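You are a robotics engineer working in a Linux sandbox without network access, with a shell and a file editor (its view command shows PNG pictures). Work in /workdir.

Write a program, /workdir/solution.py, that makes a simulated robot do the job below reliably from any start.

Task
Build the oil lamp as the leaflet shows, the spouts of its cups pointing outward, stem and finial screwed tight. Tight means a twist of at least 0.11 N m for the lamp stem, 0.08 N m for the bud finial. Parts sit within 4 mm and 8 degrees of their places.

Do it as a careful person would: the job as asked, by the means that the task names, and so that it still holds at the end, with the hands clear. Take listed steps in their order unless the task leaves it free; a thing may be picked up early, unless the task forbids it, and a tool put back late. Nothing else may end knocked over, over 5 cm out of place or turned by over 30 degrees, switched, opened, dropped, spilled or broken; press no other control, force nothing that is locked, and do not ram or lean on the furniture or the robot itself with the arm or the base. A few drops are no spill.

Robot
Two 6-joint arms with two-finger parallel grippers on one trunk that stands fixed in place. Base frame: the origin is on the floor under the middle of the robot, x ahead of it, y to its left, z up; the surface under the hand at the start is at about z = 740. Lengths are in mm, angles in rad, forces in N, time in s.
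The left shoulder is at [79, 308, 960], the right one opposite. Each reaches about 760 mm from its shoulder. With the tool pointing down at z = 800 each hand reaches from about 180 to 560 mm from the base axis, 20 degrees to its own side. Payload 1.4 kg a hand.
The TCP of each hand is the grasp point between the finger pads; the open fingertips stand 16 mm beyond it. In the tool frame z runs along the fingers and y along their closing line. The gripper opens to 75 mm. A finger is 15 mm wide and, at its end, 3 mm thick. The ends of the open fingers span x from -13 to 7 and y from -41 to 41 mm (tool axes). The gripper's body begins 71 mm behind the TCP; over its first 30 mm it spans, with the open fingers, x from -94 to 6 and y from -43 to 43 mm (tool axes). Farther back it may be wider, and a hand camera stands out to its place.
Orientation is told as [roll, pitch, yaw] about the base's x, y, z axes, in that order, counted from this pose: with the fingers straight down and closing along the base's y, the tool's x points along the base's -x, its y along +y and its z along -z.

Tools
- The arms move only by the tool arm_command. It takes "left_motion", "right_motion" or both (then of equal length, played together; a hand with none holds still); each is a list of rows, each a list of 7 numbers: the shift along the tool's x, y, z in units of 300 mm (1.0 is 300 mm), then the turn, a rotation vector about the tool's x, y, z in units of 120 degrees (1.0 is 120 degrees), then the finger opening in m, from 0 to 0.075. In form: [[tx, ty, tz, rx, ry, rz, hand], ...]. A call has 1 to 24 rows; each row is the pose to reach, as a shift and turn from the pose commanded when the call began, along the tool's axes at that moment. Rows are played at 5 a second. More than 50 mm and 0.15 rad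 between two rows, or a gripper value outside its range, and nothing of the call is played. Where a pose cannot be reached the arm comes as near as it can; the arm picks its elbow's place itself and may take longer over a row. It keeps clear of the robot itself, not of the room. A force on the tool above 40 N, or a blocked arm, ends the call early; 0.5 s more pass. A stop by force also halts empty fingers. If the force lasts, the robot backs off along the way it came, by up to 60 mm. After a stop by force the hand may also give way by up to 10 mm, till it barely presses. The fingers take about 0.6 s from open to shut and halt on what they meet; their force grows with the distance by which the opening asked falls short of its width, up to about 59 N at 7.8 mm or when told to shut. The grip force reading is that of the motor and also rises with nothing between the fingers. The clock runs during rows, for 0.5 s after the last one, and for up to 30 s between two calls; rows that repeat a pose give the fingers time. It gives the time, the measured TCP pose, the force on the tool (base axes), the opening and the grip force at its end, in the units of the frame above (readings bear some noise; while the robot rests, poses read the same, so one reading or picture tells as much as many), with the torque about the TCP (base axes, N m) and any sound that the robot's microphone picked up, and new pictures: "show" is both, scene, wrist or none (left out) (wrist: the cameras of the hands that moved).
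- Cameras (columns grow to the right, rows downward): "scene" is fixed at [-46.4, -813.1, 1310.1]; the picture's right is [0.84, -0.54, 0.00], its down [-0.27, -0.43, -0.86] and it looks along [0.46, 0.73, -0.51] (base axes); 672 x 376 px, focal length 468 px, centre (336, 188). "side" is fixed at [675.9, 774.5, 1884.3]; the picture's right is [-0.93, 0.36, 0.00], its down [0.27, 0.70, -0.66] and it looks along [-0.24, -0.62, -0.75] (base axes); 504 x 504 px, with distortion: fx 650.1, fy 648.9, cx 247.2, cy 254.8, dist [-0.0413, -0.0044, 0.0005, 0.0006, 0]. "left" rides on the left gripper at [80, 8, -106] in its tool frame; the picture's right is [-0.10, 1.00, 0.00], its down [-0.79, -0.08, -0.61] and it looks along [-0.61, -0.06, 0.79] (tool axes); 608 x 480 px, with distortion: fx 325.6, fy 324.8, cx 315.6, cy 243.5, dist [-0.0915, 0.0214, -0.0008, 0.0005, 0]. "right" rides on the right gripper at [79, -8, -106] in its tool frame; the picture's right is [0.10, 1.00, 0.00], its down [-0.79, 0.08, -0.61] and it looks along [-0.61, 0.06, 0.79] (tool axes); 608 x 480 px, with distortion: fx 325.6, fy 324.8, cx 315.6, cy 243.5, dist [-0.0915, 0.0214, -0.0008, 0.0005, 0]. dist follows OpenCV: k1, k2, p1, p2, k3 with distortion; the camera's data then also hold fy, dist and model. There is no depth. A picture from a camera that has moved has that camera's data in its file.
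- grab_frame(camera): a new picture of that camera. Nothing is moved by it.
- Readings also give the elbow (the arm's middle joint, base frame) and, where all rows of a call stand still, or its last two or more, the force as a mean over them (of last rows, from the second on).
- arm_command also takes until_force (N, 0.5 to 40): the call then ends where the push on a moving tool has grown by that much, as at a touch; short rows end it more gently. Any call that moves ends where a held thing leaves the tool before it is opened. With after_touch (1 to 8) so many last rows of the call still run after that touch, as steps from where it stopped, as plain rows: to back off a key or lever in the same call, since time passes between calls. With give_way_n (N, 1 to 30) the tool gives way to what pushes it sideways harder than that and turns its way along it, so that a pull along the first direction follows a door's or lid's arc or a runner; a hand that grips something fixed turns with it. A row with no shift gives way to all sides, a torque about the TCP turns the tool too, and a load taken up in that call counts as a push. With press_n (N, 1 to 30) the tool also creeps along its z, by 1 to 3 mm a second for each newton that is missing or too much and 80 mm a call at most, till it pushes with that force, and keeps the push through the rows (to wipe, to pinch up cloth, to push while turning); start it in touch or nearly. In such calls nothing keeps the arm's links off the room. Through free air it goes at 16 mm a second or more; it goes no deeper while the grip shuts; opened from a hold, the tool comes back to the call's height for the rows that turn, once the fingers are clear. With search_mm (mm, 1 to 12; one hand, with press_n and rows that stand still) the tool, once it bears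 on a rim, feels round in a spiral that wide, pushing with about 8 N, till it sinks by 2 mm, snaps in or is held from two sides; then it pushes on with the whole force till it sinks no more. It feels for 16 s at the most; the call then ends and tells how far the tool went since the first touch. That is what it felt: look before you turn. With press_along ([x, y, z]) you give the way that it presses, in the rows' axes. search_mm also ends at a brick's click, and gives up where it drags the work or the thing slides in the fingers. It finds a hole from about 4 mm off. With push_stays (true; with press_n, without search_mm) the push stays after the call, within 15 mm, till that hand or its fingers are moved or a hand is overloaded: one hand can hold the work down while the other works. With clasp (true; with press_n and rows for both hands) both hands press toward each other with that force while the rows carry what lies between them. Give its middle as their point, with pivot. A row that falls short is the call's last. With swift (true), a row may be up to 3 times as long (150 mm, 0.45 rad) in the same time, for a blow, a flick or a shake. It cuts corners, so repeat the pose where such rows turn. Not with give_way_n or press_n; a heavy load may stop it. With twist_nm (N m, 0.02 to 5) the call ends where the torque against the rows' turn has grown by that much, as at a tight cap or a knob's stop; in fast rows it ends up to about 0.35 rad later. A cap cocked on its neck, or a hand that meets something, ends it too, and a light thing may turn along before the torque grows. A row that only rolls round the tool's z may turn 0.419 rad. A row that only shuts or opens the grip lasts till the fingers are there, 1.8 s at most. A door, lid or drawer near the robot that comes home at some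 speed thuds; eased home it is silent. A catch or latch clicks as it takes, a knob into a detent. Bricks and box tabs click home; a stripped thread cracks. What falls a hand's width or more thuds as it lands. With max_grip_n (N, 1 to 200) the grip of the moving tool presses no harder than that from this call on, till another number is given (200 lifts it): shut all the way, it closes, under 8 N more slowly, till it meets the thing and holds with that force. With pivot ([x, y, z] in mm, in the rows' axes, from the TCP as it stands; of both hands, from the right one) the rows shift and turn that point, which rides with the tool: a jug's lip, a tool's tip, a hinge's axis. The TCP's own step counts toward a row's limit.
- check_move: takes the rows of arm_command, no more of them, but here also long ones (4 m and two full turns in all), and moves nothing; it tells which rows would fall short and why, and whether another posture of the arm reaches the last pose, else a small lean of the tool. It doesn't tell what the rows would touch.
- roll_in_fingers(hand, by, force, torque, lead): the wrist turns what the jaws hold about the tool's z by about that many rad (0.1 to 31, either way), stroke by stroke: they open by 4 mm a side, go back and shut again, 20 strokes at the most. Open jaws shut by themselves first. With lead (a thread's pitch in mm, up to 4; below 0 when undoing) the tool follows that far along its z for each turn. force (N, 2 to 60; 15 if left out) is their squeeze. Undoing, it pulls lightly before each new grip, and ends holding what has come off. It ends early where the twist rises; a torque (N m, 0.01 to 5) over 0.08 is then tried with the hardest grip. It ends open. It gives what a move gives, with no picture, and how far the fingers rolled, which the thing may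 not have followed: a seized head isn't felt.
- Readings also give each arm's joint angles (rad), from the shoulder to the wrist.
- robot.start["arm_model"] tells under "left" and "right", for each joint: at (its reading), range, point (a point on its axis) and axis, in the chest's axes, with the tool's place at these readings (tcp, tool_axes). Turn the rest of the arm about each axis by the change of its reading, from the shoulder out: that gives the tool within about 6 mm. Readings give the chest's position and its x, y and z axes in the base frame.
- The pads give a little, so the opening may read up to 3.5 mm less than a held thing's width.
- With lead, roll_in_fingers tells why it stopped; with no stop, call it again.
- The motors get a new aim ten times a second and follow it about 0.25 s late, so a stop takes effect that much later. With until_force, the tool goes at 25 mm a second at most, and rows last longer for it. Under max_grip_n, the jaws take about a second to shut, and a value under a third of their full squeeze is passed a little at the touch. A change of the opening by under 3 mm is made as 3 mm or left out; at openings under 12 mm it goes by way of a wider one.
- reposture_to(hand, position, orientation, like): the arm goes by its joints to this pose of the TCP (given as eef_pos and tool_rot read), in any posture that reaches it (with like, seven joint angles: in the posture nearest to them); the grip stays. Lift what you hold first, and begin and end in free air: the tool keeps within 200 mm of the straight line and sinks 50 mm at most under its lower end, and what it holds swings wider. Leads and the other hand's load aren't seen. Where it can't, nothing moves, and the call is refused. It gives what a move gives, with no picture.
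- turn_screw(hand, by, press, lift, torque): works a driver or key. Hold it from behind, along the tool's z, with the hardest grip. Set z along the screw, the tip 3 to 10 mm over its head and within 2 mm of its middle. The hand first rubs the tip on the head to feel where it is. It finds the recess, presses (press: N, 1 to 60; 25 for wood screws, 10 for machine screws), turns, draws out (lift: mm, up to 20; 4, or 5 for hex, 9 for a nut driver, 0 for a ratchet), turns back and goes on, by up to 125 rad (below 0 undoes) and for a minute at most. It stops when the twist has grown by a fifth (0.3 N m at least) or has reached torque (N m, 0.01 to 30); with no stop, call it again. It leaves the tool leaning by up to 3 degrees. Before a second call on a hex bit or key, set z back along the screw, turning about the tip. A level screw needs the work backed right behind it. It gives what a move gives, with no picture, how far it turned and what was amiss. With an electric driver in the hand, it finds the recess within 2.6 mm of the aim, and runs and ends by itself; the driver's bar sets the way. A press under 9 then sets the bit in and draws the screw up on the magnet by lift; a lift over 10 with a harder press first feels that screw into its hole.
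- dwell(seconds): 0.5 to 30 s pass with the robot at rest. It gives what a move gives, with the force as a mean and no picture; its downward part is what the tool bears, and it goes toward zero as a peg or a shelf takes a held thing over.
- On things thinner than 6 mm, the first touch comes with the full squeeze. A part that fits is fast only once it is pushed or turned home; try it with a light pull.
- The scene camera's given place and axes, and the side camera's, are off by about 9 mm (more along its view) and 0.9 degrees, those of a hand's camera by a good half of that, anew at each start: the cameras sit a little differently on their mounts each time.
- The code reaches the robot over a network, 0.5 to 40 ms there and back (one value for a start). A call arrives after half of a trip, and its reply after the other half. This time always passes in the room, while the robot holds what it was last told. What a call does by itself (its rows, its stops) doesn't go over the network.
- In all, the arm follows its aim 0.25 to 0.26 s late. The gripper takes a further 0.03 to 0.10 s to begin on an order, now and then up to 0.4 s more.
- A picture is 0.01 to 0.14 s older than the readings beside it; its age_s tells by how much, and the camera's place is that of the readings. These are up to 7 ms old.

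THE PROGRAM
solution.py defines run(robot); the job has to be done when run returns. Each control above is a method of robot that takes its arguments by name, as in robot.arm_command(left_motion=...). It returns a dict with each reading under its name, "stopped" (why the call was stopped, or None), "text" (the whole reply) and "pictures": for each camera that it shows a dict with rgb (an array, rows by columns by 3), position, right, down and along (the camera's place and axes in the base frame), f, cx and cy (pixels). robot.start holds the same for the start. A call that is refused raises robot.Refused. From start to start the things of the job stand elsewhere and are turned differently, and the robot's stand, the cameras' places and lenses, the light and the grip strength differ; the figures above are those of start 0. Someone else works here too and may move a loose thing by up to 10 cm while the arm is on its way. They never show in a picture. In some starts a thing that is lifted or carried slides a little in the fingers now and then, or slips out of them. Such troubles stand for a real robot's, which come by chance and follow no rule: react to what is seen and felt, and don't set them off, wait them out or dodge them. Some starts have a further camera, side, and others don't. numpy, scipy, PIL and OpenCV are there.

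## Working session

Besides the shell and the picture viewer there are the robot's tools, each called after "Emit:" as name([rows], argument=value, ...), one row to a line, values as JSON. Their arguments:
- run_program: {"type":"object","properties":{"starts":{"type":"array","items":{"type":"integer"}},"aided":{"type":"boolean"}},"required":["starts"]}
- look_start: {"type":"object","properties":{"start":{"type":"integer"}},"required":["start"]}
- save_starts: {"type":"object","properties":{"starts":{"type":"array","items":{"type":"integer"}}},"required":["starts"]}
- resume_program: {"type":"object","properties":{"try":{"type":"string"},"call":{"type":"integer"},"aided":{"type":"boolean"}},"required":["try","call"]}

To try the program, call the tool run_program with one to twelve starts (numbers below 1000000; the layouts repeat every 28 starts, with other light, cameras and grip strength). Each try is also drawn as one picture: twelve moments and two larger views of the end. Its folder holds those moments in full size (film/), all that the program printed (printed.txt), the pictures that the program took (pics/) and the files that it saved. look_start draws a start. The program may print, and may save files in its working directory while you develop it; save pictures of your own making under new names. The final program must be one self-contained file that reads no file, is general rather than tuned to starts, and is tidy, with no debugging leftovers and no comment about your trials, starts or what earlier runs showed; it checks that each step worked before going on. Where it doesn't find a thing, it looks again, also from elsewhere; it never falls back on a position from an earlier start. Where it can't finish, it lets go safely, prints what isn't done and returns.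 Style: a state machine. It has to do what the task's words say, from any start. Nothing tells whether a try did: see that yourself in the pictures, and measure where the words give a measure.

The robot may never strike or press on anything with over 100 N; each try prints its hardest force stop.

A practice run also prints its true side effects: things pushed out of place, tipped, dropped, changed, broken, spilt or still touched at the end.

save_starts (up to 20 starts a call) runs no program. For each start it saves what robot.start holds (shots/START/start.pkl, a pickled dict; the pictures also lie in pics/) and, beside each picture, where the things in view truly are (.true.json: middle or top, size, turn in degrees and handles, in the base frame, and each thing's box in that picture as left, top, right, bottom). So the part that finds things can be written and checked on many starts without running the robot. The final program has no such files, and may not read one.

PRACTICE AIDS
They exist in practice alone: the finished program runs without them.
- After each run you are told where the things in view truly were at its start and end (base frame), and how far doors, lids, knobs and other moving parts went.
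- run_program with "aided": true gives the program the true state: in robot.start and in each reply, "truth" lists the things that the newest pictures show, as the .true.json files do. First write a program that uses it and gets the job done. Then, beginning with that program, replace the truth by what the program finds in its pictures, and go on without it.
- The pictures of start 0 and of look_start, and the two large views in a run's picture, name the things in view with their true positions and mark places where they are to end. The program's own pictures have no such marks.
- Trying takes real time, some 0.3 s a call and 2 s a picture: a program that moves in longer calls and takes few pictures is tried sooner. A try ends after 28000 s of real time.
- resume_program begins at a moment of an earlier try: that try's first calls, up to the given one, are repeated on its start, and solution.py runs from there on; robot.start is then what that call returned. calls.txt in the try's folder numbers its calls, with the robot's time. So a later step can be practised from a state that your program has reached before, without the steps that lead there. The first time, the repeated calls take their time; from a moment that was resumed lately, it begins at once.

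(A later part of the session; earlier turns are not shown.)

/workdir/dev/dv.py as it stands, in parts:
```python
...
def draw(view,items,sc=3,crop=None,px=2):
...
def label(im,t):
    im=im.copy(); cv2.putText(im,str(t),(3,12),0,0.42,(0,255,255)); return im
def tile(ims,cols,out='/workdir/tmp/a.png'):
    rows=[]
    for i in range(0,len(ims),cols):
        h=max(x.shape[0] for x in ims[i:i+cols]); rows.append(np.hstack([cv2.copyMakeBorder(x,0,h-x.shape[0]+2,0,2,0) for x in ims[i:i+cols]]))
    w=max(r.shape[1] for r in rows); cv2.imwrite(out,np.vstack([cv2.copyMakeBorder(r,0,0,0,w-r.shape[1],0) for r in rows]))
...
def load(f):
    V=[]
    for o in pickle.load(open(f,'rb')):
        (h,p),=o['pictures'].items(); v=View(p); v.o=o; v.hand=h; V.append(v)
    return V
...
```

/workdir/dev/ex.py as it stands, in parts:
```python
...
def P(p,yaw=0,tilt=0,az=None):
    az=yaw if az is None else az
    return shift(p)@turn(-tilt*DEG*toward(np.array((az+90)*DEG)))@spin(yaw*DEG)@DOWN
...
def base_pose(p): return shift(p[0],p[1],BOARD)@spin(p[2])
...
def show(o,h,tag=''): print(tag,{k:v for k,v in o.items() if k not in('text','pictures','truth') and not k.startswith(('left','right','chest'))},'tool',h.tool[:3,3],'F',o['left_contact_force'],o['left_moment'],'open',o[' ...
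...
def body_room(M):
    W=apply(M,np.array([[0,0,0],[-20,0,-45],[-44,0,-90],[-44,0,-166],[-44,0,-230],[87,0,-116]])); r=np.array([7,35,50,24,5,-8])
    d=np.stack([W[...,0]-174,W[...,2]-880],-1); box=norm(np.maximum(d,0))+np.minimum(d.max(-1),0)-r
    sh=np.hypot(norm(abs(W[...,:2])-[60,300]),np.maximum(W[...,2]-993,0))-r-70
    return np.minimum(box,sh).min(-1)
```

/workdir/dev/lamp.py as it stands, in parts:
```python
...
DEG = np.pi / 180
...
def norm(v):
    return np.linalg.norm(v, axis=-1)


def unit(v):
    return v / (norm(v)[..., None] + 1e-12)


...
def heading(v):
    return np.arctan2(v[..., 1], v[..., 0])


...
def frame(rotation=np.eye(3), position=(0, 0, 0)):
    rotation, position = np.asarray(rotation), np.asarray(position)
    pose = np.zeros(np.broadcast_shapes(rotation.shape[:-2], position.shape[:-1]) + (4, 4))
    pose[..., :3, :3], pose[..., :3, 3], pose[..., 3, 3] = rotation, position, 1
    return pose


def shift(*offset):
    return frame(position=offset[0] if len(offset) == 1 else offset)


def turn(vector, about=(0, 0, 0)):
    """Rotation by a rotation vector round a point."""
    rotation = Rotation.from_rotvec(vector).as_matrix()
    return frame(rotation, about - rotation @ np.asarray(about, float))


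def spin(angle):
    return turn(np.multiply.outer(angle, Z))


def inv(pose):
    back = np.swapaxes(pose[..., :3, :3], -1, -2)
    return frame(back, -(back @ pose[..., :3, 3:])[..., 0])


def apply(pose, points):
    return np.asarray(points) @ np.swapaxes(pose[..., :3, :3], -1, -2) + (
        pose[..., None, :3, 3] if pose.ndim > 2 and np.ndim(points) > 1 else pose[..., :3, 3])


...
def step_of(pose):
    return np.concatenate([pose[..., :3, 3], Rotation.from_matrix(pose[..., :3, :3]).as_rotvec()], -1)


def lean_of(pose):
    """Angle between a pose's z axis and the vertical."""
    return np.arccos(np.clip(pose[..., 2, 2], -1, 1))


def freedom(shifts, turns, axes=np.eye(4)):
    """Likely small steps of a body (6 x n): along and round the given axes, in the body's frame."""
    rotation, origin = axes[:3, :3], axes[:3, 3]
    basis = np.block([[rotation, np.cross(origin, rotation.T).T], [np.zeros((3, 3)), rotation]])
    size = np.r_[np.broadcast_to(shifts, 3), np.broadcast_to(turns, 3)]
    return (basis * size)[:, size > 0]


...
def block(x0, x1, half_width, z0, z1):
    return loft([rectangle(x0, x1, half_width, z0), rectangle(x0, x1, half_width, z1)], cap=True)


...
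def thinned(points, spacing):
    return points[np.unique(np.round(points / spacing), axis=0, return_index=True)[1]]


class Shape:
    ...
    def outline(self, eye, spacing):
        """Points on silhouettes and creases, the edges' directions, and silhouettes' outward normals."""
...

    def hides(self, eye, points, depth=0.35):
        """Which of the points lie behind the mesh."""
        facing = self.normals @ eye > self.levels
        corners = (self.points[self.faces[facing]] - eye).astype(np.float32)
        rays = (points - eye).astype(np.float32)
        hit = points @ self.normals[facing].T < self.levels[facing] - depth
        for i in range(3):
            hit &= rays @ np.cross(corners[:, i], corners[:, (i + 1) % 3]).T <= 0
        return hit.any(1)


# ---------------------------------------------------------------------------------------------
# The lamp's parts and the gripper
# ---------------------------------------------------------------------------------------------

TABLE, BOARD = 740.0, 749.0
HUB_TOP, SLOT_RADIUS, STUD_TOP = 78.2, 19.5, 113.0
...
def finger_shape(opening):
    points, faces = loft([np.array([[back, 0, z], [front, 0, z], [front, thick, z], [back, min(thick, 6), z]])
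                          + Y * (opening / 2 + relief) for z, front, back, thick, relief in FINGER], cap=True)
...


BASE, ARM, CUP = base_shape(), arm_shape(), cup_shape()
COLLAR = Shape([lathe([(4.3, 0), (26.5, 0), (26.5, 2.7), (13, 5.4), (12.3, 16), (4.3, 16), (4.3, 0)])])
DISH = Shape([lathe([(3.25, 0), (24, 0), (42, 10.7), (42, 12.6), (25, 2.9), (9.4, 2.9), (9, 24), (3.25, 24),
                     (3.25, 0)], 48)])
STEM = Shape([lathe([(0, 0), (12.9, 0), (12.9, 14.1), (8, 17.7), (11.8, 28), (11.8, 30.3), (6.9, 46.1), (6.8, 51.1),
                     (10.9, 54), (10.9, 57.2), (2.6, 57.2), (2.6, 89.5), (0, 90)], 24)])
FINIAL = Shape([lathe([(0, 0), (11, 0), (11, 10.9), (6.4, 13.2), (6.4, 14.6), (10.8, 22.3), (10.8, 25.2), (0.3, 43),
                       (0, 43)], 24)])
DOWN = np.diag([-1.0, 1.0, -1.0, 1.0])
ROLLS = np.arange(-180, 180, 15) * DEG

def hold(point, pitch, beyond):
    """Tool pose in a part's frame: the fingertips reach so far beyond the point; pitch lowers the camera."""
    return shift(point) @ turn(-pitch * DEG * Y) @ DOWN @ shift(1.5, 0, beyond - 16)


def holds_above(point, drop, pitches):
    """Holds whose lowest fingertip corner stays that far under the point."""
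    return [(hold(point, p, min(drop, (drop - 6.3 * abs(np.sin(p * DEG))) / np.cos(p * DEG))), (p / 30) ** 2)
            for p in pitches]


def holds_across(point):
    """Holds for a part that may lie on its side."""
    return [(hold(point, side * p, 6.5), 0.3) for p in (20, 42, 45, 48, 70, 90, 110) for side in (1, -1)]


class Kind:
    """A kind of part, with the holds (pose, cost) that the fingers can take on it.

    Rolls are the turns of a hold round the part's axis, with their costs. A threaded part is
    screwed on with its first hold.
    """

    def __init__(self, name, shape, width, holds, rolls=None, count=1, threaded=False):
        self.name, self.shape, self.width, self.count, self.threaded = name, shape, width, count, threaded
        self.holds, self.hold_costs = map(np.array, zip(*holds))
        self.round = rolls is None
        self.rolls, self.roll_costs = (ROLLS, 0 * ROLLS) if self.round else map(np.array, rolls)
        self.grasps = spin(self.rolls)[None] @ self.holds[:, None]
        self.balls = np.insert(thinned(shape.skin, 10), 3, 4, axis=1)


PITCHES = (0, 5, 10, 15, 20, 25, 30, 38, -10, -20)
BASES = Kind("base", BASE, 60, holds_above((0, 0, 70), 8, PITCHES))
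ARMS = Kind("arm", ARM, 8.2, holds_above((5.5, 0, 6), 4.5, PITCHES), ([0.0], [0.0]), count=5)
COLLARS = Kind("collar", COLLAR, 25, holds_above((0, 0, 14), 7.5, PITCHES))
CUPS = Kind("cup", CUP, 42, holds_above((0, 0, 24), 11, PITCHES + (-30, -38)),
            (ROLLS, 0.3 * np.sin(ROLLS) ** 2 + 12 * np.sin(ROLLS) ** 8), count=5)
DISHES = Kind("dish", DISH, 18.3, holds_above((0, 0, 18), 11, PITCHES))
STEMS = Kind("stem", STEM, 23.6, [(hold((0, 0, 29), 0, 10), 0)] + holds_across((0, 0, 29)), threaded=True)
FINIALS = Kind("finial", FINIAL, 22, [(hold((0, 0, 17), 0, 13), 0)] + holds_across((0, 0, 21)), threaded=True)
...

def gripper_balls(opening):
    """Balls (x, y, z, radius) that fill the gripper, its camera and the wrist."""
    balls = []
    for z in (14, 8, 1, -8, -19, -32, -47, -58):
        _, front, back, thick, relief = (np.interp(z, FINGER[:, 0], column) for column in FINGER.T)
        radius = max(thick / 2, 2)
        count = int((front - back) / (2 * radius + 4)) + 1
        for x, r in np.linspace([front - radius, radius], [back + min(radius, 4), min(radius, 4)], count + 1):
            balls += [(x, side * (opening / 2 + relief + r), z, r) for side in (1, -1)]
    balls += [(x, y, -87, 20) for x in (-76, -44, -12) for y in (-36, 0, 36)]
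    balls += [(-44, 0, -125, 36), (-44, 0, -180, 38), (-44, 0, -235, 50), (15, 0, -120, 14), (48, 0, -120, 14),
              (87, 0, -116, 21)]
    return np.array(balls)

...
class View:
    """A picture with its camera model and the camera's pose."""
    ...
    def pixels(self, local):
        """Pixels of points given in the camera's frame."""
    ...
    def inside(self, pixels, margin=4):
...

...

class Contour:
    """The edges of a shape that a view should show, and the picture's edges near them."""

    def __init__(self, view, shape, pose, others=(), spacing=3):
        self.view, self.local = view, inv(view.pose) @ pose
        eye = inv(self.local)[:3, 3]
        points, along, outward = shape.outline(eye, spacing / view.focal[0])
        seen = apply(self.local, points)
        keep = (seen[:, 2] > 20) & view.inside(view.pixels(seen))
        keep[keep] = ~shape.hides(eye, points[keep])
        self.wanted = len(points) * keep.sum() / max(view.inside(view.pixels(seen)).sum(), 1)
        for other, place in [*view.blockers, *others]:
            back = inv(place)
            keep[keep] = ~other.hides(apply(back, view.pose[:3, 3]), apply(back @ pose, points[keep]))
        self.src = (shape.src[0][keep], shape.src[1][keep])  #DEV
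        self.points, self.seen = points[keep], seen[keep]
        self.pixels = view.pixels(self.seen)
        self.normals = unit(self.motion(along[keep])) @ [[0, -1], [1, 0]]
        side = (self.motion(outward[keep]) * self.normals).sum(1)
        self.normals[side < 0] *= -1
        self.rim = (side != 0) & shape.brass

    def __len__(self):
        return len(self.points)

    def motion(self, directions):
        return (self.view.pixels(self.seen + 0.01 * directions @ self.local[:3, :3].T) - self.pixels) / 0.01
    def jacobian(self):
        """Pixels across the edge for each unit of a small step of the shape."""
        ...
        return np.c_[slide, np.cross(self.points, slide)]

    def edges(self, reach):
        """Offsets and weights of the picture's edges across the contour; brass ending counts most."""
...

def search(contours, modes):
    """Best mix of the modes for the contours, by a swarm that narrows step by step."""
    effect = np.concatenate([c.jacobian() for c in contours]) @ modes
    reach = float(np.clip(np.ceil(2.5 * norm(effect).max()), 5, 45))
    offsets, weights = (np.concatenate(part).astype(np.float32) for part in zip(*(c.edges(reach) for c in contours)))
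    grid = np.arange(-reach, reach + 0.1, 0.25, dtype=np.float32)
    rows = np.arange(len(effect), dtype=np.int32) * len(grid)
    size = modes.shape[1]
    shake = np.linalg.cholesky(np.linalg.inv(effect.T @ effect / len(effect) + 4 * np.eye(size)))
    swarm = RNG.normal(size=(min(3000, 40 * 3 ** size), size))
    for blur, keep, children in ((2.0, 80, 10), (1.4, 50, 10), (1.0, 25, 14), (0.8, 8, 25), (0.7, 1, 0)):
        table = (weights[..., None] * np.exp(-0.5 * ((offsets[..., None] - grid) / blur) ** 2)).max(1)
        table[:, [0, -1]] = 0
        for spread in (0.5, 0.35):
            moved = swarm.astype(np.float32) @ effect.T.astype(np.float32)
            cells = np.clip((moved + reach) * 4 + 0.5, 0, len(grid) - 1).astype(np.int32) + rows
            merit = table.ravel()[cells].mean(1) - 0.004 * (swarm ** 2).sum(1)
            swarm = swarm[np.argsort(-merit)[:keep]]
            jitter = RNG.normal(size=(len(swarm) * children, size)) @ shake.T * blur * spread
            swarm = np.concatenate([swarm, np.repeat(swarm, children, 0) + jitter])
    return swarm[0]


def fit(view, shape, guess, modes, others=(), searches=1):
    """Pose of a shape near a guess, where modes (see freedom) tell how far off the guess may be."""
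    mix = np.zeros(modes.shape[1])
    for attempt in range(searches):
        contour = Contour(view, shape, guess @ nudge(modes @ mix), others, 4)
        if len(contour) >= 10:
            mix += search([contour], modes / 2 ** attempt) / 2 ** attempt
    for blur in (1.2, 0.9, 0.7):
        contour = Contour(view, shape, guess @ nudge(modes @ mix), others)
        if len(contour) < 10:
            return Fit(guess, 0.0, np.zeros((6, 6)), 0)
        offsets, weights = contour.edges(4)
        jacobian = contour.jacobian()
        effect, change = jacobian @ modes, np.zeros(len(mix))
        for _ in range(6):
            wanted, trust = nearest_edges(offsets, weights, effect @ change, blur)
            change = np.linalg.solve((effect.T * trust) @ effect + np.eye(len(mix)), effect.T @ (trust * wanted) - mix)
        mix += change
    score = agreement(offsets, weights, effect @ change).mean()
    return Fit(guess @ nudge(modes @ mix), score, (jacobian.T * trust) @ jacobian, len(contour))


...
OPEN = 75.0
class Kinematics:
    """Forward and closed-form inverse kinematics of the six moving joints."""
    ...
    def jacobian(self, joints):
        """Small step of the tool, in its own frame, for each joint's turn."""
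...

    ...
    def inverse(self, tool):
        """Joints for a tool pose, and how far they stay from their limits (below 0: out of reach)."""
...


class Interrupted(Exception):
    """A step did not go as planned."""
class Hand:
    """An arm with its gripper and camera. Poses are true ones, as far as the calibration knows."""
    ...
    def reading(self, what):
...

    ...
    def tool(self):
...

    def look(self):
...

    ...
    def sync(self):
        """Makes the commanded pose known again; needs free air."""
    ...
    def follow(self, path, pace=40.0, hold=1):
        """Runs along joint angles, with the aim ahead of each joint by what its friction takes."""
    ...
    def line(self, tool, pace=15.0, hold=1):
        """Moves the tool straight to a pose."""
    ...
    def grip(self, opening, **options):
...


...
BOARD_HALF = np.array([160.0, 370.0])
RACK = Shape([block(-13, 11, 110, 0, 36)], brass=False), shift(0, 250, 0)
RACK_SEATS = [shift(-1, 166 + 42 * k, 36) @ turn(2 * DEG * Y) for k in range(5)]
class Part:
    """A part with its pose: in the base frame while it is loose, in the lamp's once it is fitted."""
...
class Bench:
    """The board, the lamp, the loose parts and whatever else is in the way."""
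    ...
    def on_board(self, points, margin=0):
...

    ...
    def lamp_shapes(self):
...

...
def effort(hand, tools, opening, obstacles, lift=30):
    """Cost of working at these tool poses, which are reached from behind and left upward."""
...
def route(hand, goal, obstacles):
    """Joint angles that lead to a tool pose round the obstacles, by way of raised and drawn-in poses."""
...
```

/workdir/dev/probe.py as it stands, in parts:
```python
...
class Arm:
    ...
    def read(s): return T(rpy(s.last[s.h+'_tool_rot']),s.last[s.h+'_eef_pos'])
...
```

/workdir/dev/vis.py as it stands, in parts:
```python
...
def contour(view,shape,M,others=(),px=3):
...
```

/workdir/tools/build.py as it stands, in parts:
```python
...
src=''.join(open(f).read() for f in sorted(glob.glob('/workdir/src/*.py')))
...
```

View /workdir/tmp/a.png

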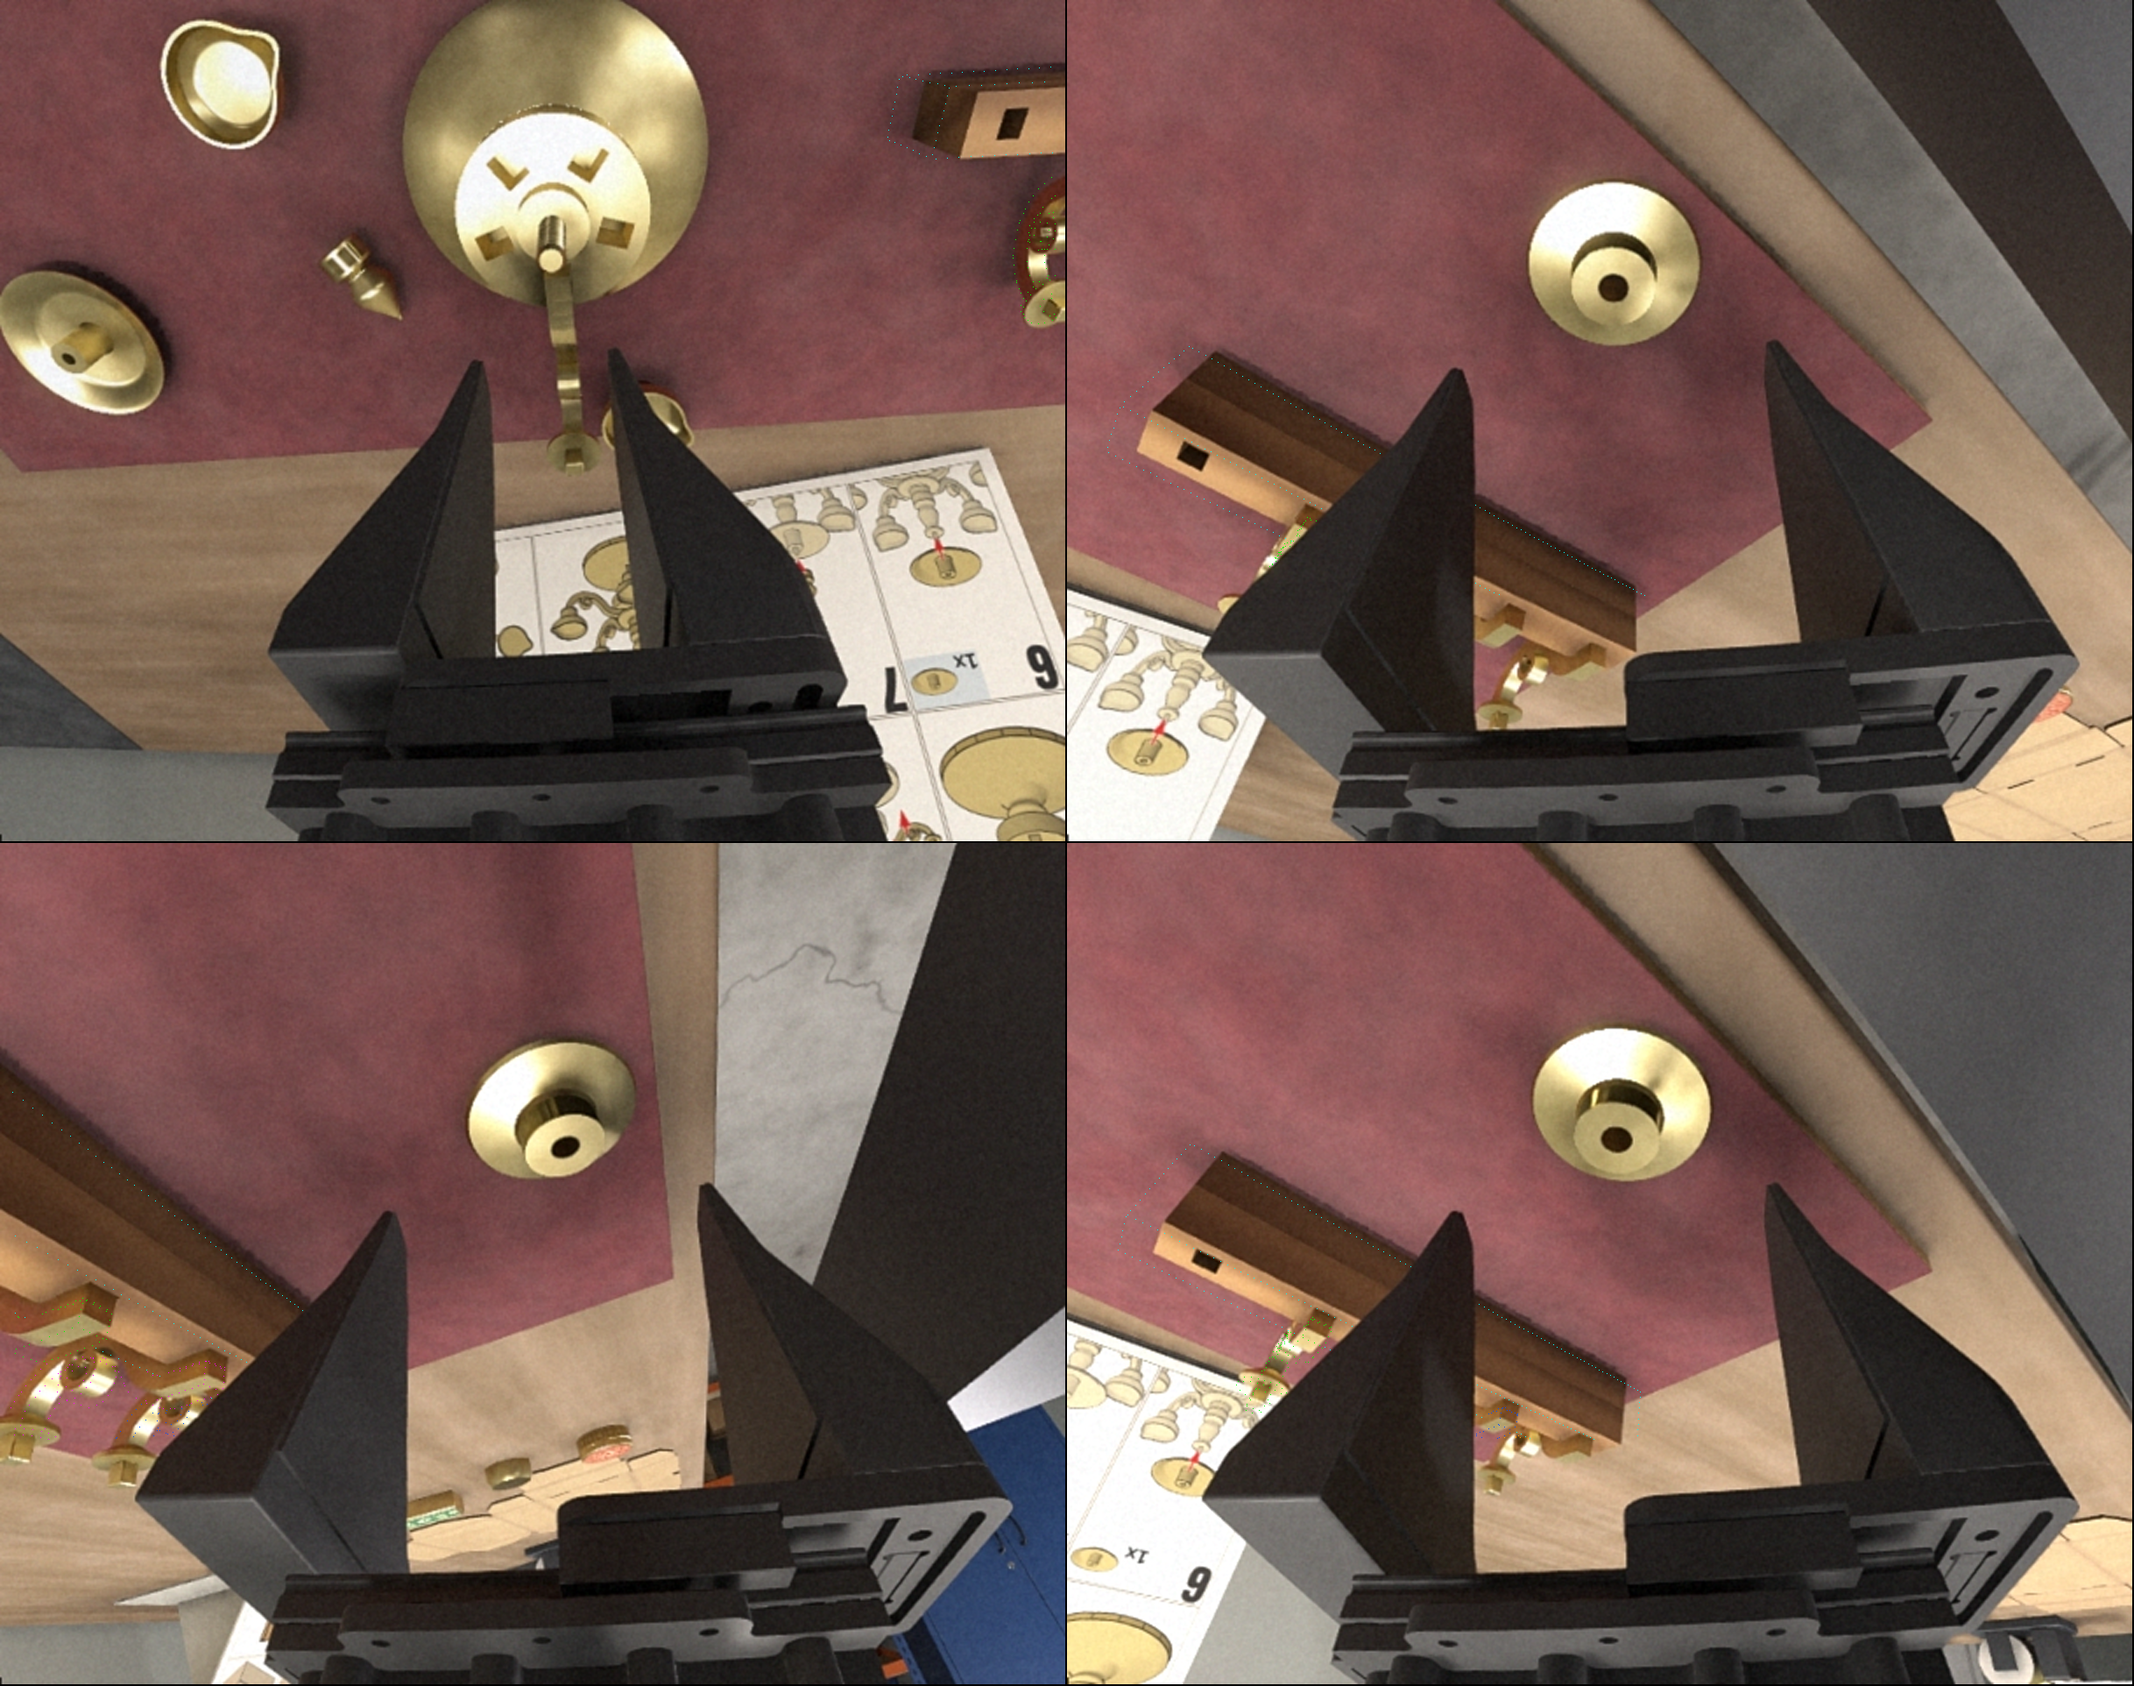

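```bash
cd /workdir; python - <<'EOF'
s=open('/workdir/src/50_bench.py').read()
s=s.replace('block(-13, 11, 110, 0, 36)','block(-13, 13, 101, 0, 36)')
open('/workdir/src/50_bench.py','w').write(s)

s=open('/workdir/src/20_mesh.py').read()
old=s[s.index('    def hides(self'):]
new='''    def hides(self, eye, points, depth=0.35):
        """Which of the points lie behind the mesh."""
        hidden = norm(np.cross(unit(points - eye), self.centre - eye)) < self.radius
        if hidden.any():
            facing = self.normals @ eye > self.levels
            corners = (self.points[self.faces[facing]] - eye).astype(np.float32)
            rays = (points[hidden] - eye).astype(np.float32)
            hit = rays @ self.normals[facing].T.astype(np.float32) < (
                self.levels[facing] - self.normals[facing] @ eye - depth).astype(np.float32)
            for i in range(3):
                hit &= rays @ np.cross(corners[:, i], corners[:, (i + 1) % 3]).T <= 0
            hidden[hidden] = hit.any(1)
        return hidden

'''
s=s.replace(old,new)
open('/workdir/src/20_mesh.py','w').write(s)

s=open('/workdir/src/30_vision.py').read()
old=s[s.index('class Contour:'):s.index('        self.pixels = view.pixels(self.seen)')]
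new='''class Contour:
    """The edges that a view should show of a shape, or of a rigid group of (shape, pose), and those it does show."""

    def __init__(self, view, body, pose, others=(), spacing=3):
        self.view, self.local = view, inv(view.pose) @ pose
        members = [(body, np.eye(4))] if isinstance(body, Shape) else body
        eye = inv(self.local)[:3, 3]
        outlines = [(place, *shape.outline(apply(inv(place), eye), spacing / view.focal[0])) for shape, place in members]
        points = np.concatenate([apply(place, points) for place, points, _, _ in outlines])
        along = np.concatenate([along @ place[:3, :3].T for place, _, along, _ in outlines])
        outward = np.concatenate([outward @ place[:3, :3].T for place, _, _, outward in outlines])
        seen = apply(self.local, points)
        keep = (seen[:, 2] > 20) & view.inside(view.pixels(seen))
        for shape, place in [*members, *((other, inv(pose) @ place) for other, place in [*view.blockers, *others])]:
            back = inv(place)
            keep[keep] = ~shape.hides(apply(back, eye), apply(back, points[keep]))
        if len(members) == 1: self.src = (members[0][0].src[0][keep], members[0][0].src[1][keep])  #DEV
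        self.points, self.seen = points[keep], seen[keep]
'''
s=s.replace(old,new).replace('self.rim = (side != 0) & shape.brass','self.rim = (side != 0) & members[0][0].brass')
s=s.replace('''def search(contours, modes):
    """Best mix of the modes for the contours, by a swarm that narrows step by step."""
    effect = np.concatenate([c.jacobian() for c in contours]) @ modes''','''def search(contour, modes):
    """Best mix of the modes for a contour, by a swarm that narrows step by step."""
    effect = contour.jacobian() @ modes''')
s=s.replace('''    offsets, weights = (np.concatenate(part).astype(np.float32) for part in zip(*(c.edges(reach) for c in contours)))''','''    offsets, weights = (part.astype(np.float32) for part in contour.edges(reach))''')
s=s.replace('search([contour], modes','search(contour, modes').replace('def fit(view, shape, guess','def fit(view, body, guess').replace('Contour(view, shape, guess','Contour(view, body, guess').replace('"""Pose of a shape near a guess','"""Pose of a body near a guess')
open('/workdir/src/30_vision.py','w').write(s)

s=open('/workdir/src/27_kinds.py').read()
old=s[s.index('def hold(point'):s.index('def gripper_balls')]
new='''def hold(point, pitch, beyond):
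    """Tool pose in a part's frame, leaning toward -x, with the fingertips so far beyond the point.

    The camera is on the tool's lower side where the pitch (in degrees) is above 0, else on its upper side.
    """
    return shift(point) @ spin(np.pi * (pitch < 0)) @ turn(-pitch * DEG * Y) @ DOWN @ shift(1.5, 0, beyond - 16)


def holds_above(point, drop, pitches):
    """Holds whose lowest fingertip corner stays that far under the point."""
    return [(hold(point, p, min(drop, (drop - 6.3 * abs(np.sin(p * DEG))) / np.cos(p * DEG))), (p / 25) ** 2)
            for p in pitches]


def holds_across(point, pitches):
    """Holds that serve only to stand a part up or to lay it elsewhere."""
    return [(hold(point, side * p, 6.5), np.inf) for p in pitches for side in (1, -1)]


class Kind:
    """A kind of part, with the holds that the fingers can take on it and what each costs when it is fitted.

    Rolls are the turns of a hold round the part's axis, with their costs; without them the part
    is round. Lying is its lean when it has fallen over.
    """

    def __init__(self, name, shape, width, holds, rolls=None, lying=None, count=1):
        self.name, self.shape, self.width, self.lying, self.count = name, shape, width, lying, count
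        self.holds, self.hold_costs = map(np.array, zip(*holds))
        self.round = rolls is None
        self.rolls, self.roll_costs = (ROLLS, 0 * ROLLS) if self.round else map(np.array, rolls)
        self.grasps = spin(self.rolls)[None] @ self.holds[:, None]
        self.balls = np.insert(thinned(shape.skin, 10), 3, 4, axis=1)

    def resting(self, turns, spots):
        """Poses with these turns in which the part's middle is over the spots and it touches their level."""
        lowest = (turns[..., 2, :3] @ self.shape.points.T).min(-1)
        middle = apply(turns, self.shape.centre)
        return shift(spots - middle * [1, 1, 0] - lowest[..., None] * Z) @ turns


PITCHES = (0, 5, 10, 15, 20, 25, 30, 38)
BASES = Kind("base", BASE, 60, holds_above((0, 0, 70), 8, PITCHES))
ARMS = Kind("arm", ARM, 8.2, holds_above((5.5, 0, 6), 4.5, PITCHES), ([0.0], [0.0]), count=5)
COLLARS = Kind("collar", COLLAR, 25, holds_above((0, 0, 14), 7.5, PITCHES + (-15,)))
DISHES = Kind("dish", DISH, 18.3, holds_above((0, 0, 18), 11, PITCHES + (-15,)))
CUPS = Kind("cup", CUP, 42, holds_above((0, 0, 24), 11, PITCHES + (-15, -30, -38)) + holds_across((0, 0, 23), (48, 65, 90)),
            (ROLLS, 0.3 * np.sin(ROLLS) ** 2 + 8 * np.sin(ROLLS) ** 8), lying=62 * DEG, count=5)
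ACROSS = (20, 42, 45, 48, 70, 90, 110)
STEMS = Kind("stem", STEM, 23.6, [(hold((0, 0, 29), 0, 10), 0)] + holds_across((0, 0, 29), ACROSS), lying=92.7 * DEG)
FINIALS = Kind("finial", FINIAL, 22, [(hold((0, 0, 17), 0, 13), 0)] + holds_across((0, 0, 21), ACROSS), lying=90 * DEG)
LOOSE_KINDS = (COLLARS, STEMS, CUPS, DISHES, FINIALS, ARMS)


'''
s=s.replace(old,new)
open('/workdir/src/27_kinds.py','w').write(s)
EOF
cat > src/60_handling.py <<'EOF'

# ---------------------------------------------------------------------------------------------
# Picking up and setting down
# ---------------------------------------------------------------------------------------------

PLAY = 14.0
DETOUR = 2.0
SEEN = 0.4
DIRECTIONS = spin(ROLLS[::2])


class Handling:
    """Both hands at the bench. One works at a time, while the other waits at its side."""

    def __init__(self, robot):
        self.hands = [Hand(robot, "left"), Hand(robot, "right")]
        self.bench = Bench()
        self.away = set()
        self.site = None

    def travel(self, hand, tool, hold=1):
        for other in self.hands:
            if other is not hand:
                self.park(other)
        self.away.discard(hand)
        hand.sync()
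        hand.follow(route(hand, tool, self.bench.obstacles()), hold=hold)
        self.check_grip(hand)

    def park(self, hand):
        if hand not in self.away:
            side = np.sign(hand.shoulder[1])
            hand.sync()
            pose = shift(hand.shoulder + [130, 215 * side, 1000]) @ spin(side * 55 * DEG) @ DOWN
            hand.follow(route(hand, pose, self.bench.obstacles()), hold=0)
            self.away.add(hand)

    def check_grip(self, hand):
        if hand.part and hand.reading("opening") < 0.5 * hand.part.kind.width:
            part, hand.part = hand.part, None
            raise Interrupted(f"the {part.kind.name} slipped out of the fingers")

    def shapes_besides(self, part):
        shapes = [] if part is self.bench.lamp else self.bench.lamp_shapes()
        return shapes + [(other.kind.shape, other.pose) for other in self.bench.loose
                         if other is not part and norm(other.middle - part.middle) < 110]

    def refind(self, view, part, doubt):
        """Corrects a loose part's pose from a view, where it is no more than about doubt mm off."""
        kind = part.kind
        axes = shift(kind.shape.centre) @ frame(part.pose[:3, :3].T)
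        modes = freedom([doubt, doubt, min(doubt, 2.5)], [0.015, 0.015, 0.02 * doubt], axes)
        found = fit(view, kind.shape, part.pose, modes, self.shapes_besides(part), 2)
        note("refind", view, [(kind.shape, found.pose)], kind.name, found.score, found.count, step_of(inv(part.pose) @ found.pose))  #DEV
        if found.score < SEEN:
            raise Interrupted(f"the {kind.name} is not where it was")
        part.pose = found.pose

    def take(self, hand, part, grasp):
        """Closes the fingers on a part, after a look at it from close by."""
        kind = part.kind
        hand.asked = min(kind.width + PLAY + 12, OPEN)
        self.travel(hand, part.pose @ grasp @ shift(0, 0, -42), hold=2)
        self.refind(hand.look(), part, 4)
        hand.asked = min(kind.width + PLAY, OPEN)
        hand.line(part.pose @ grasp @ shift(0, 0, -18), 12, hold=2)
        self.refind(hand.look(), part, 1.5)
        hand.line(part.pose @ grasp, 6, hold=2)
        note("at grasp", None, [], step_of(inv(part.pose @ grasp) @ hand.tool), hand.reading("contact_force"))  #DEV
        opening = hand.grip(0)
        note("grip", None, [], opening)  #DEV
        if not kind.width - 5 < opening < kind.width + 9:
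            hand.grip(kind.width + PLAY)
            hand.line(hand.tool @ shift(0, 0, -40))
            raise Interrupted(f"the fingers missed the {kind.name}")
        held = inv(hand.tool) @ part.pose
        hand.part, hand.held = part, shift(0, -apply(held, grasp[:3, 3])[1], 0) @ held

    def lift(self, hand):
        """Takes up what the fingers have closed on, and looks how it sits in them."""
        self.bench.loose.remove(hand.part)
        hand.line(shift(0, 0, 32) @ hand.tool, 8, hold=2)
        self.check_grip(hand)
        self.see_held(hand, hand.look())

    def see_held(self, hand, view):
        """Finds how the part sits in the fingers, even if it has slid."""
        part = hand.part
        part.pose, pad = view.tool @ hand.held, inv(hand.held) @ shift(0, 0, 8)
        others = self.shapes_besides(part)
        found = fit(view, part.kind.shape, part.pose, freedom([1.5, 0.7, 1.5], [0.02, 0.04, 0.03], pad), others, 2)
        wide = fit(view, part.kind.shape, part.pose, freedom([4, 1, 4], [0.04, 0.2, 0.06], pad), others, 3)
        found = wide if wide.score > found.score + 0.04 else found
        note("held", view, [(part.kind.shape, found.pose)], found.score, wide.score, found.count, step_of(inv(part.pose @ pad) @ found.pose @ pad))  #DEV
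        hand.held = inv(view.tool) @ found.pose
        return found.score

    def let_go(self, hand, back=42):
        width = hand.reading("opening")
        hand.part = None
        hand.grip(width + PLAY + 2)
        hand.line(hand.tool @ shift(0, 0, -back), 10, hold=2)

    def pick_efforts(self, part):
        """Cost of each hand, hold and roll for taking up a part."""
        kind, obstacles = part.kind, self.bench.obstacles(part)
        return np.array([effort(hand, part.pose @ kind.grasps, min(kind.width + PLAY, OPEN), obstacles) + kind.roll_costs
                         for hand in self.hands])

    def free_spots(self, part, obstacles):
        """Places on the board with room for a part, away from where the lamp is built."""
        size = norm(part.kind.shape.points - part.kind.shape.centre).max()
        spots = apply(self.bench.board, np.mgrid[-150:151:10, -360:361:10, :1].reshape(3, -1).T)
        spots = spots[self.bench.on_board(spots, size + 6) & (self.site.distance(spots) > size)]
        room = obstacles.tree.query(spots + 12 * Z)[0] - size
        spots = spots[np.argsort(-np.minimum(room, 50), kind="stable")[:(room > 16).sum()]]
        return thinned(spots, 55)

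    def roadmap(self, part, fitting):
        """Values of resting poses and of holds, given what each hand and hold costs in fitting the part.

        Gives the poses (spot, upright or lying, direction), the cost that is left from each, and
        the cost left for each hand and hold where the part is set down at least once more.
        """
        kind, obstacles = part.kind, self.bench.obstacles(part)
        leans = turn(np.multiply.outer([0.0] + [kind.lying] * bool(kind.lying), Y))
        poses = kind.resting(DIRECTIONS[None] @ leans[:, None], self.free_spots(part, obstacles)[:, None, None])
        costs = np.stack([effort(hand, poses[..., None, :, :] @ kind.holds, kind.width + PLAY, obstacles)
                          for hand in self.hands], -2)
        costs[:, 0] = costs[:, 0].min(1, keepdims=True)
        onward = np.full(fitting.shape, np.inf)
        for _ in range(4):
            left = (costs + np.minimum(fitting, onward)).min((-1, -2))
            onward = DETOUR + (costs + left[..., None, None]).min((0, 1, 2), initial=np.inf)
        return poses, left, onward

    def set_down(self, hand, fitting):
        """Puts the held part where it serves best for what is still to be done with it."""
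        part, kind, obstacles = hand.part, hand.part.kind, self.bench.obstacles()
        poses, left, _ = self.roadmap(part, fitting)
        turns = frame(poses[..., None, :3, :3]) @ spin(np.array([0.5, -0.5]) * np.pi - heading(inv(hand.held)[:3, 1]))
        poses = kind.resting(turns, apply(poses, kind.shape.centre)[..., None, :] * [1, 1, 0] + BOARD * Z)
        tools = poses @ inv(hand.held)
        costs = effort(hand, tools, kind.width + PLAY, obstacles) + np.minimum(left, 20)[..., None]
        costs += norm(tools[..., :3, 3] - hand.tool[:3, 3]) / 2000
        if not np.isfinite(costs).any():
            raise Interrupted(f"no room to set the {kind.name} down")
        best = np.unravel_index(costs.argmin(), costs.shape)
        pose = poses[best]
        note("set down", None, [], kind.name, hand.name, pose[:3, 3], lean_of(pose) / DEG, costs[best], left[best[:-1]], len(poses))  #DEV
        self.travel(hand, shift(0, 0, 28) @ tools[best])
        self.see_held(hand, hand.look())
        pose = kind.resting(frame(pose[:3, :3]), apply(pose, kind.shape.centre) * [1, 1, 0] + BOARD * Z)
        hand.line(shift(0, 0, -5) @ pose @ inv(hand.held), 5, hold=3)
        self.check_grip(hand)
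        part.pose = hand.tool @ hand.held
        note("down", None, [], step_of(inv(pose) @ part.pose), hand.reading("contact_force"))  #DEV
        self.bench.loose.append(part)
        self.let_go(hand)
        self.refind(hand.look(), part, 3)

    def fetch(self, kind, seats):
        """Gets a part into a hand that can bring it to one of the seats, setting it down on the way if need be."""
        for _ in range(7):
            obstacles = self.bench.obstacles()
            tools = seats[:, None, None] @ kind.grasps
            fitting = np.array([effort(hand, tools, kind.width + PLAY, obstacles).min(0) for hand in self.hands])
            fitting = (fitting.min(-1, keepdims=True) if kind.round else fitting) + kind.hold_costs[:, None]
            parts = [part for part in self.bench.loose if part.kind is kind]
            if not parts:
                raise Interrupted(f"no {kind.name} is known")
            picks = np.array([self.pick_efforts(part) for part in parts])
            direct, costs = True, picks + fitting
            if costs.min() > DETOUR and kind is not ARMS:
                onward = self.roadmap(parts[picks.min((1, 2, 3)).argmin()], fitting.min(-1))[2]
                if (picks + onward[..., None]).min() < costs.min():
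                    direct, costs = False, picks + onward[..., None]
            if not np.isfinite(costs.min()):
                raise Interrupted(f"no hand can take the {kind.name}")
            which, side, *grasp = np.unravel_index(costs.argmin(), costs.shape)
            hand = self.hands[side]
            note("fetch", None, [], kind.name, parts[which].middle, hand.name, grasp, direct, costs.min(), picks[which, side][tuple(grasp)])  #DEV
            self.take(hand, parts[which], kind.grasps[tuple(grasp)])
            self.lift(hand)
            if direct:
                return hand
            self.set_down(hand, fitting.min(-1))
        raise Interrupted(f"the {kind.name} could not be brought within reach")


class Site:
    """Where the lamp is built, and the way there from where its base stands."""

    def __init__(self, start, end):
        self.start, self.end = start[:2], end[:2]

    def distance(self, points):
        """How far points lie outside the room that the lamp needs."""
        way = self.end - self.start
        along = np.clip((points[..., :2] - self.start) @ way / (way @ way + 1e-6), 0, 1)
        beside = norm(points[..., :2] - self.start - along[..., None] * way)
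        return np.minimum(beside - 72, norm(points[..., :2] - self.end) - 125)

EOF
cat > src/15_dev.py <<'EOF'
NOTES = []  #DEV
def note(tag, view, items, *values):  #DEV
    import pickle, time  #DEV
    np.set_printoptions(precision=2, suppress=True, linewidth=200)  #DEV
    def text(v):  #DEV
        if isinstance(v, np.ndarray) and v.shape == (6,): return f"{v[:3]}{v[3:] / DEG}".replace("  ", " ")  #DEV
        return f"{v:.2f}" if isinstance(v, (float, np.floating)) else str([int(x) for x in v]) if isinstance(v, list) and v and isinstance(v[0], np.integer) else str(v)  #DEV
    mark = ""  #DEV
    if view is not None:  #DEV
        mark = f"#{len(NOTES)}"; NOTES.append(0)  #DEV
        names = {id(v): k for k, v in globals().items() if isinstance(v, Shape)}  #DEV
        pic = dict(jpg=cv2.imencode(".jpg", view.rgb, [cv2.IMWRITE_JPEG_QUALITY, 97, cv2.IMWRITE_JPEG_SAMPLING_FACTOR, cv2.IMWRITE_JPEG_SAMPLING_FACTOR_444])[1], f=view.focal[0], fy=view.focal[1], cx=view.middle[0] + .5, cy=view.middle[1] + .5, dist=view.dist, right=view.given[:3, 0], down=view.given[:3, 1], along=view.given[:3, 2], position=view.given[:3, 3])  #DEV
        with open("notes.pkl", "ab") as f: pickle.dump(dict(tag=tag, pic=pic, pose=view.pose, tool=view.tool, joints=view.joints, opening=view.opening, items=[(names.get(id(s)), M) for s, M in items]), f)  #DEV
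    print(f"{time.process_time():.0f}s {tag}{mark}", *map(text, values))  #DEV
EOF
cat > tools/nv.py <<'EOF'
"nv.py run cols scale crop|auto|all idx... : draw noted views"
import sys,glob; sys.path.insert(0,'/workdir/dev')
from ex import *
import lamp
V=notes(sys.argv[1]); cols=int(sys.argv[2]); sc=float(sys.argv[3]); crop=sys.argv[4] if sys.argv[4] in('auto','all') else list(map(int,sys.argv[4].split(',')))
idx=[k for a in sys.argv[5:] for k in (range(*map(int,a.split(':'))) if ':' in a else [int(a)])] or range(len(V))
ims=[]
for i in idx:
    if i>=len(V): continue
    v=V[i](); ims.append(label(draw(v,[(getattr(lamp,n),M) for n,M in v.d['items'] if n],sc,crop,3),f"{i} {v.d['tag']}"))
tile(ims,cols)
EOF
cat >> dev/ex.py <<'EOF'
def notes(run):
    import glob
    f=open(glob.glob(f'/workdir/runs/{run}*')[0]+'/notes.pkl','rb'); out=[]
    def mk(d):
        v=View({**d['pic'],'rgb':cv2.imdecode(d['pic']['jpg'],1)},d['pose']); v.tool=d['tool']; v.joints=d['joints']; v.opening=d['opening']; v.last_row=345; v.blockers=[(finger_shape(v.opening),v.tool)]; v.d=d; return v
    while True:
        try: d=pickle.load(f)
        except EOFError: return out
        out.append(lambda d=d: mk(d))
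def bench27(robot,cls):
    now=robot.start; robot.start=pickle.load(open('/workdir/shots/27/start.pkl','rb')); w=cls(robot); robot.start=now
    for h in w.hands: h.reply=now; h.aim=h.joints; h.asked=h.reading('opening') if h.reading('gripper_force')<8 else 0
    w.hands[0].errors,p,_,_=pickle.load(open('/workdir/tmp/cal27.pkl','rb')); w.away={w.hands[1]}; w.hands=w.hands[:1]
    b=w.bench; b.lamp=Part(BASES,base_pose(p)); b.board=shift(p[0]-10,p[1],749)@spin(p[2]); w.site=Site(p,p)
    b.fitted=[Part(ARMS,shift(19.5,0,HUB_TOP)@turn(2*DEG*Y))]
    b.loose=[Part(ARMS,b.board@M) for M in RACK_SEATS[1:]]
    def put(k,x,y,az=0,lean=0): b.loose.append(Part(k,k.resting(spin(az*DEG)@turn(Y*lean*DEG),np.array([x-5,y-2,749.]))))
    put(COLLARS,239,289); put(STEMS,237,44,129.7,92.7); put(FINIALS,418,-39,30,90); put(DISHES,434,-201)
    for x,y,a in((328,-64,114),(386,-342,20),(240,-226,-63),(501,88,64),(246,-39,-84)): put(CUPS,x,y,a)
    b.clutter=np.array([[560+h*.45,y,740+h] for y in range(-250,250,10) for h in range(0,300,10)],float)
    return w
EOF
python tools/build.py; cat > tmp/t24.py <<'EOF'
import sys; sys.path.insert(0,'/workdir/dev')
from ex import *
class R: start=pickle.load(open('/workdir/shots/27/start.pkl','rb'))
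w=bench27(R,Handling); h=w.hands[0]; b=w.bench
for kind,z in((STEMS,113),(FINIALS,193),(COLLARS,87)):
    t=time.time(); seats=(b.lamp.pose@shift(0,0,z))[None]; ob=b.obstacles(); part=[p for p in b.loose if p.kind is kind][0]
    fitting=np.array([effort(h,seats[:,None,None]@kind.grasps,kind.width+PLAY,ob).min(0)]).min(-1)+kind.hold_costs; print(kind.name,fitting,time.time()-t)
    print('pick',w.pick_efforts(part).min(-1),time.time()-t)
    poses,left,on=w.roadmap(part,fitting); print('onward',on,poses.shape,time.time()-t)
    t=time.time(); print(route(h,part.pose@kind.grasps.reshape(-1,4,4)[w.pick_efforts(part).argmin()]@shift(0,0,-42),ob)/DEG,time.time()-t)
EOF
python tmp/t24.py
```

```text
stem [[ 0. inf inf inf inf inf inf inf inf inf inf inf inf inf inf]] 0.04711031913757324
pick [[ inf  inf  inf  inf  inf  inf  inf  inf  inf  inf  inf  inf 0.57  inf 1.94]] 0.0553286075592041
onward [[2.   2.   2.   2.   2.   2.   2.   2.   2.06 4.05 4.05 4.17 4.05 5.37 4.05]] (7, 2, 12, 4, 4) 0.12860107421875
[[ 55.52  27.98 108.89  39.54  91.33   4.82]] 0.028341054916381836
finial [[inf inf inf inf inf inf inf inf inf inf inf inf inf inf inf]] 0.0185091495513916
pick [[ inf  inf  inf  inf  inf  inf  inf  inf  inf  inf 0.32 0.98 0.   0.01 0.  ]] 0.026812076568603516
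onward [[inf inf inf inf inf inf inf inf inf inf inf inf inf inf inf]] (36, 2, 12, 4, 4) 0.37491774559020996
[[  10.82    6.41   91.74   81.89   90.17   10.66]
 [  10.82    6.41   91.74   81.89   90.17   10.66]
 [  48.94   52.39   54.56   72.22   91.09 -101.45]
 [  48.94   52.39   54.56   72.22   91.09 -101.45]
 [  48.94   54.91   62.54   61.72   91.09 -101.45]] 0.1575627326965332
collar [[0.   0.04 0.16 0.36 0.64 1.   1.44 2.31 0.36]] 0.03885173797607422
pick [[0.15 0.48 0.8  1.03 1.29 1.41 1.53 2.76 0.  ]] 0.05796241760253906
onward [[2. 2. 2. 2. 2. 2. 2. 2. 2.]] (36, 1, 12, 4, 4) 0.21968984603881836
[[  2.74  19.62 127.64  46.97  90.38   2.26]] 0.03360319137573242
```

```bash
cd /workdir; cat > tmp/t22.py <<'EOF'
import sys; sys.path.insert(0,'/workdir/dev')
from ex import *
st=pickle.load(open('shots/27/start.pkl','rb')); K=Kinematics(st['arm_model']['left'],np.array(st['chest position']))
rs=np.arange(180,720,5)
for z in (850,900,930,955,965,975,990,1005):
    row=[]
    for yaw in (0,30,45,60,90,110):
        M=np.array([P([60+r*np.cos(-.4),300+r*np.sin(-.4),z],yaw-23,0) for r in rs]); q,room=K.inverse(M); ok=(room>.03)&(body_room(M)>5)
        row.append(f'{rs[ok].min()}-{rs[ok].max()}(j4 {q[ok][-1,3]/DEG:.0f})' if ok.any() else '   -   ')
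    print(f'{z:4}',*row)
EOF
python tmp/t22.py
```

```text
 850 180-470(j4 82) 180-475(j4 82) 180-480(j4 81) 180-490(j4 82) 180-510(j4 81) 180-525(j4 81)
 900 180-450(j4 86) 180-455(j4 86) 180-460(j4 85) 180-470(j4 86) 180-490(j4 85) 180-505(j4 85)
 930 180-425(j4 85) 180-430(j4 85) 180-440(j4 86) 180-445(j4 85) 180-470(j4 86) 180-485(j4 86)
 955 180-405(j4 86) 180-410(j4 86) 180-415(j4 85) 180-425(j4 86) 180-445(j4 85) 180-460(j4 85)
 965 180-395(j4 86) 180-400(j4 86) 180-405(j4 86) 180-415(j4 86) 180-435(j4 86) 180-450(j4 86)
 975 180-380(j4 86) 180-385(j4 86) 180-390(j4 85) 180-400(j4 86) 180-420(j4 85) 180-435(j4 85)
 990 180-360(j4 86) 180-365(j4 86) 180-370(j4 86) 180-380(j4 86) 180-400(j4 86) 180-415(j4 86)
1005 180-330(j4 86) 180-335(j4 86) 180-340(j4 86) 180-350(j4 86) 180-370(j4 86) 180-385(j4 86)
```

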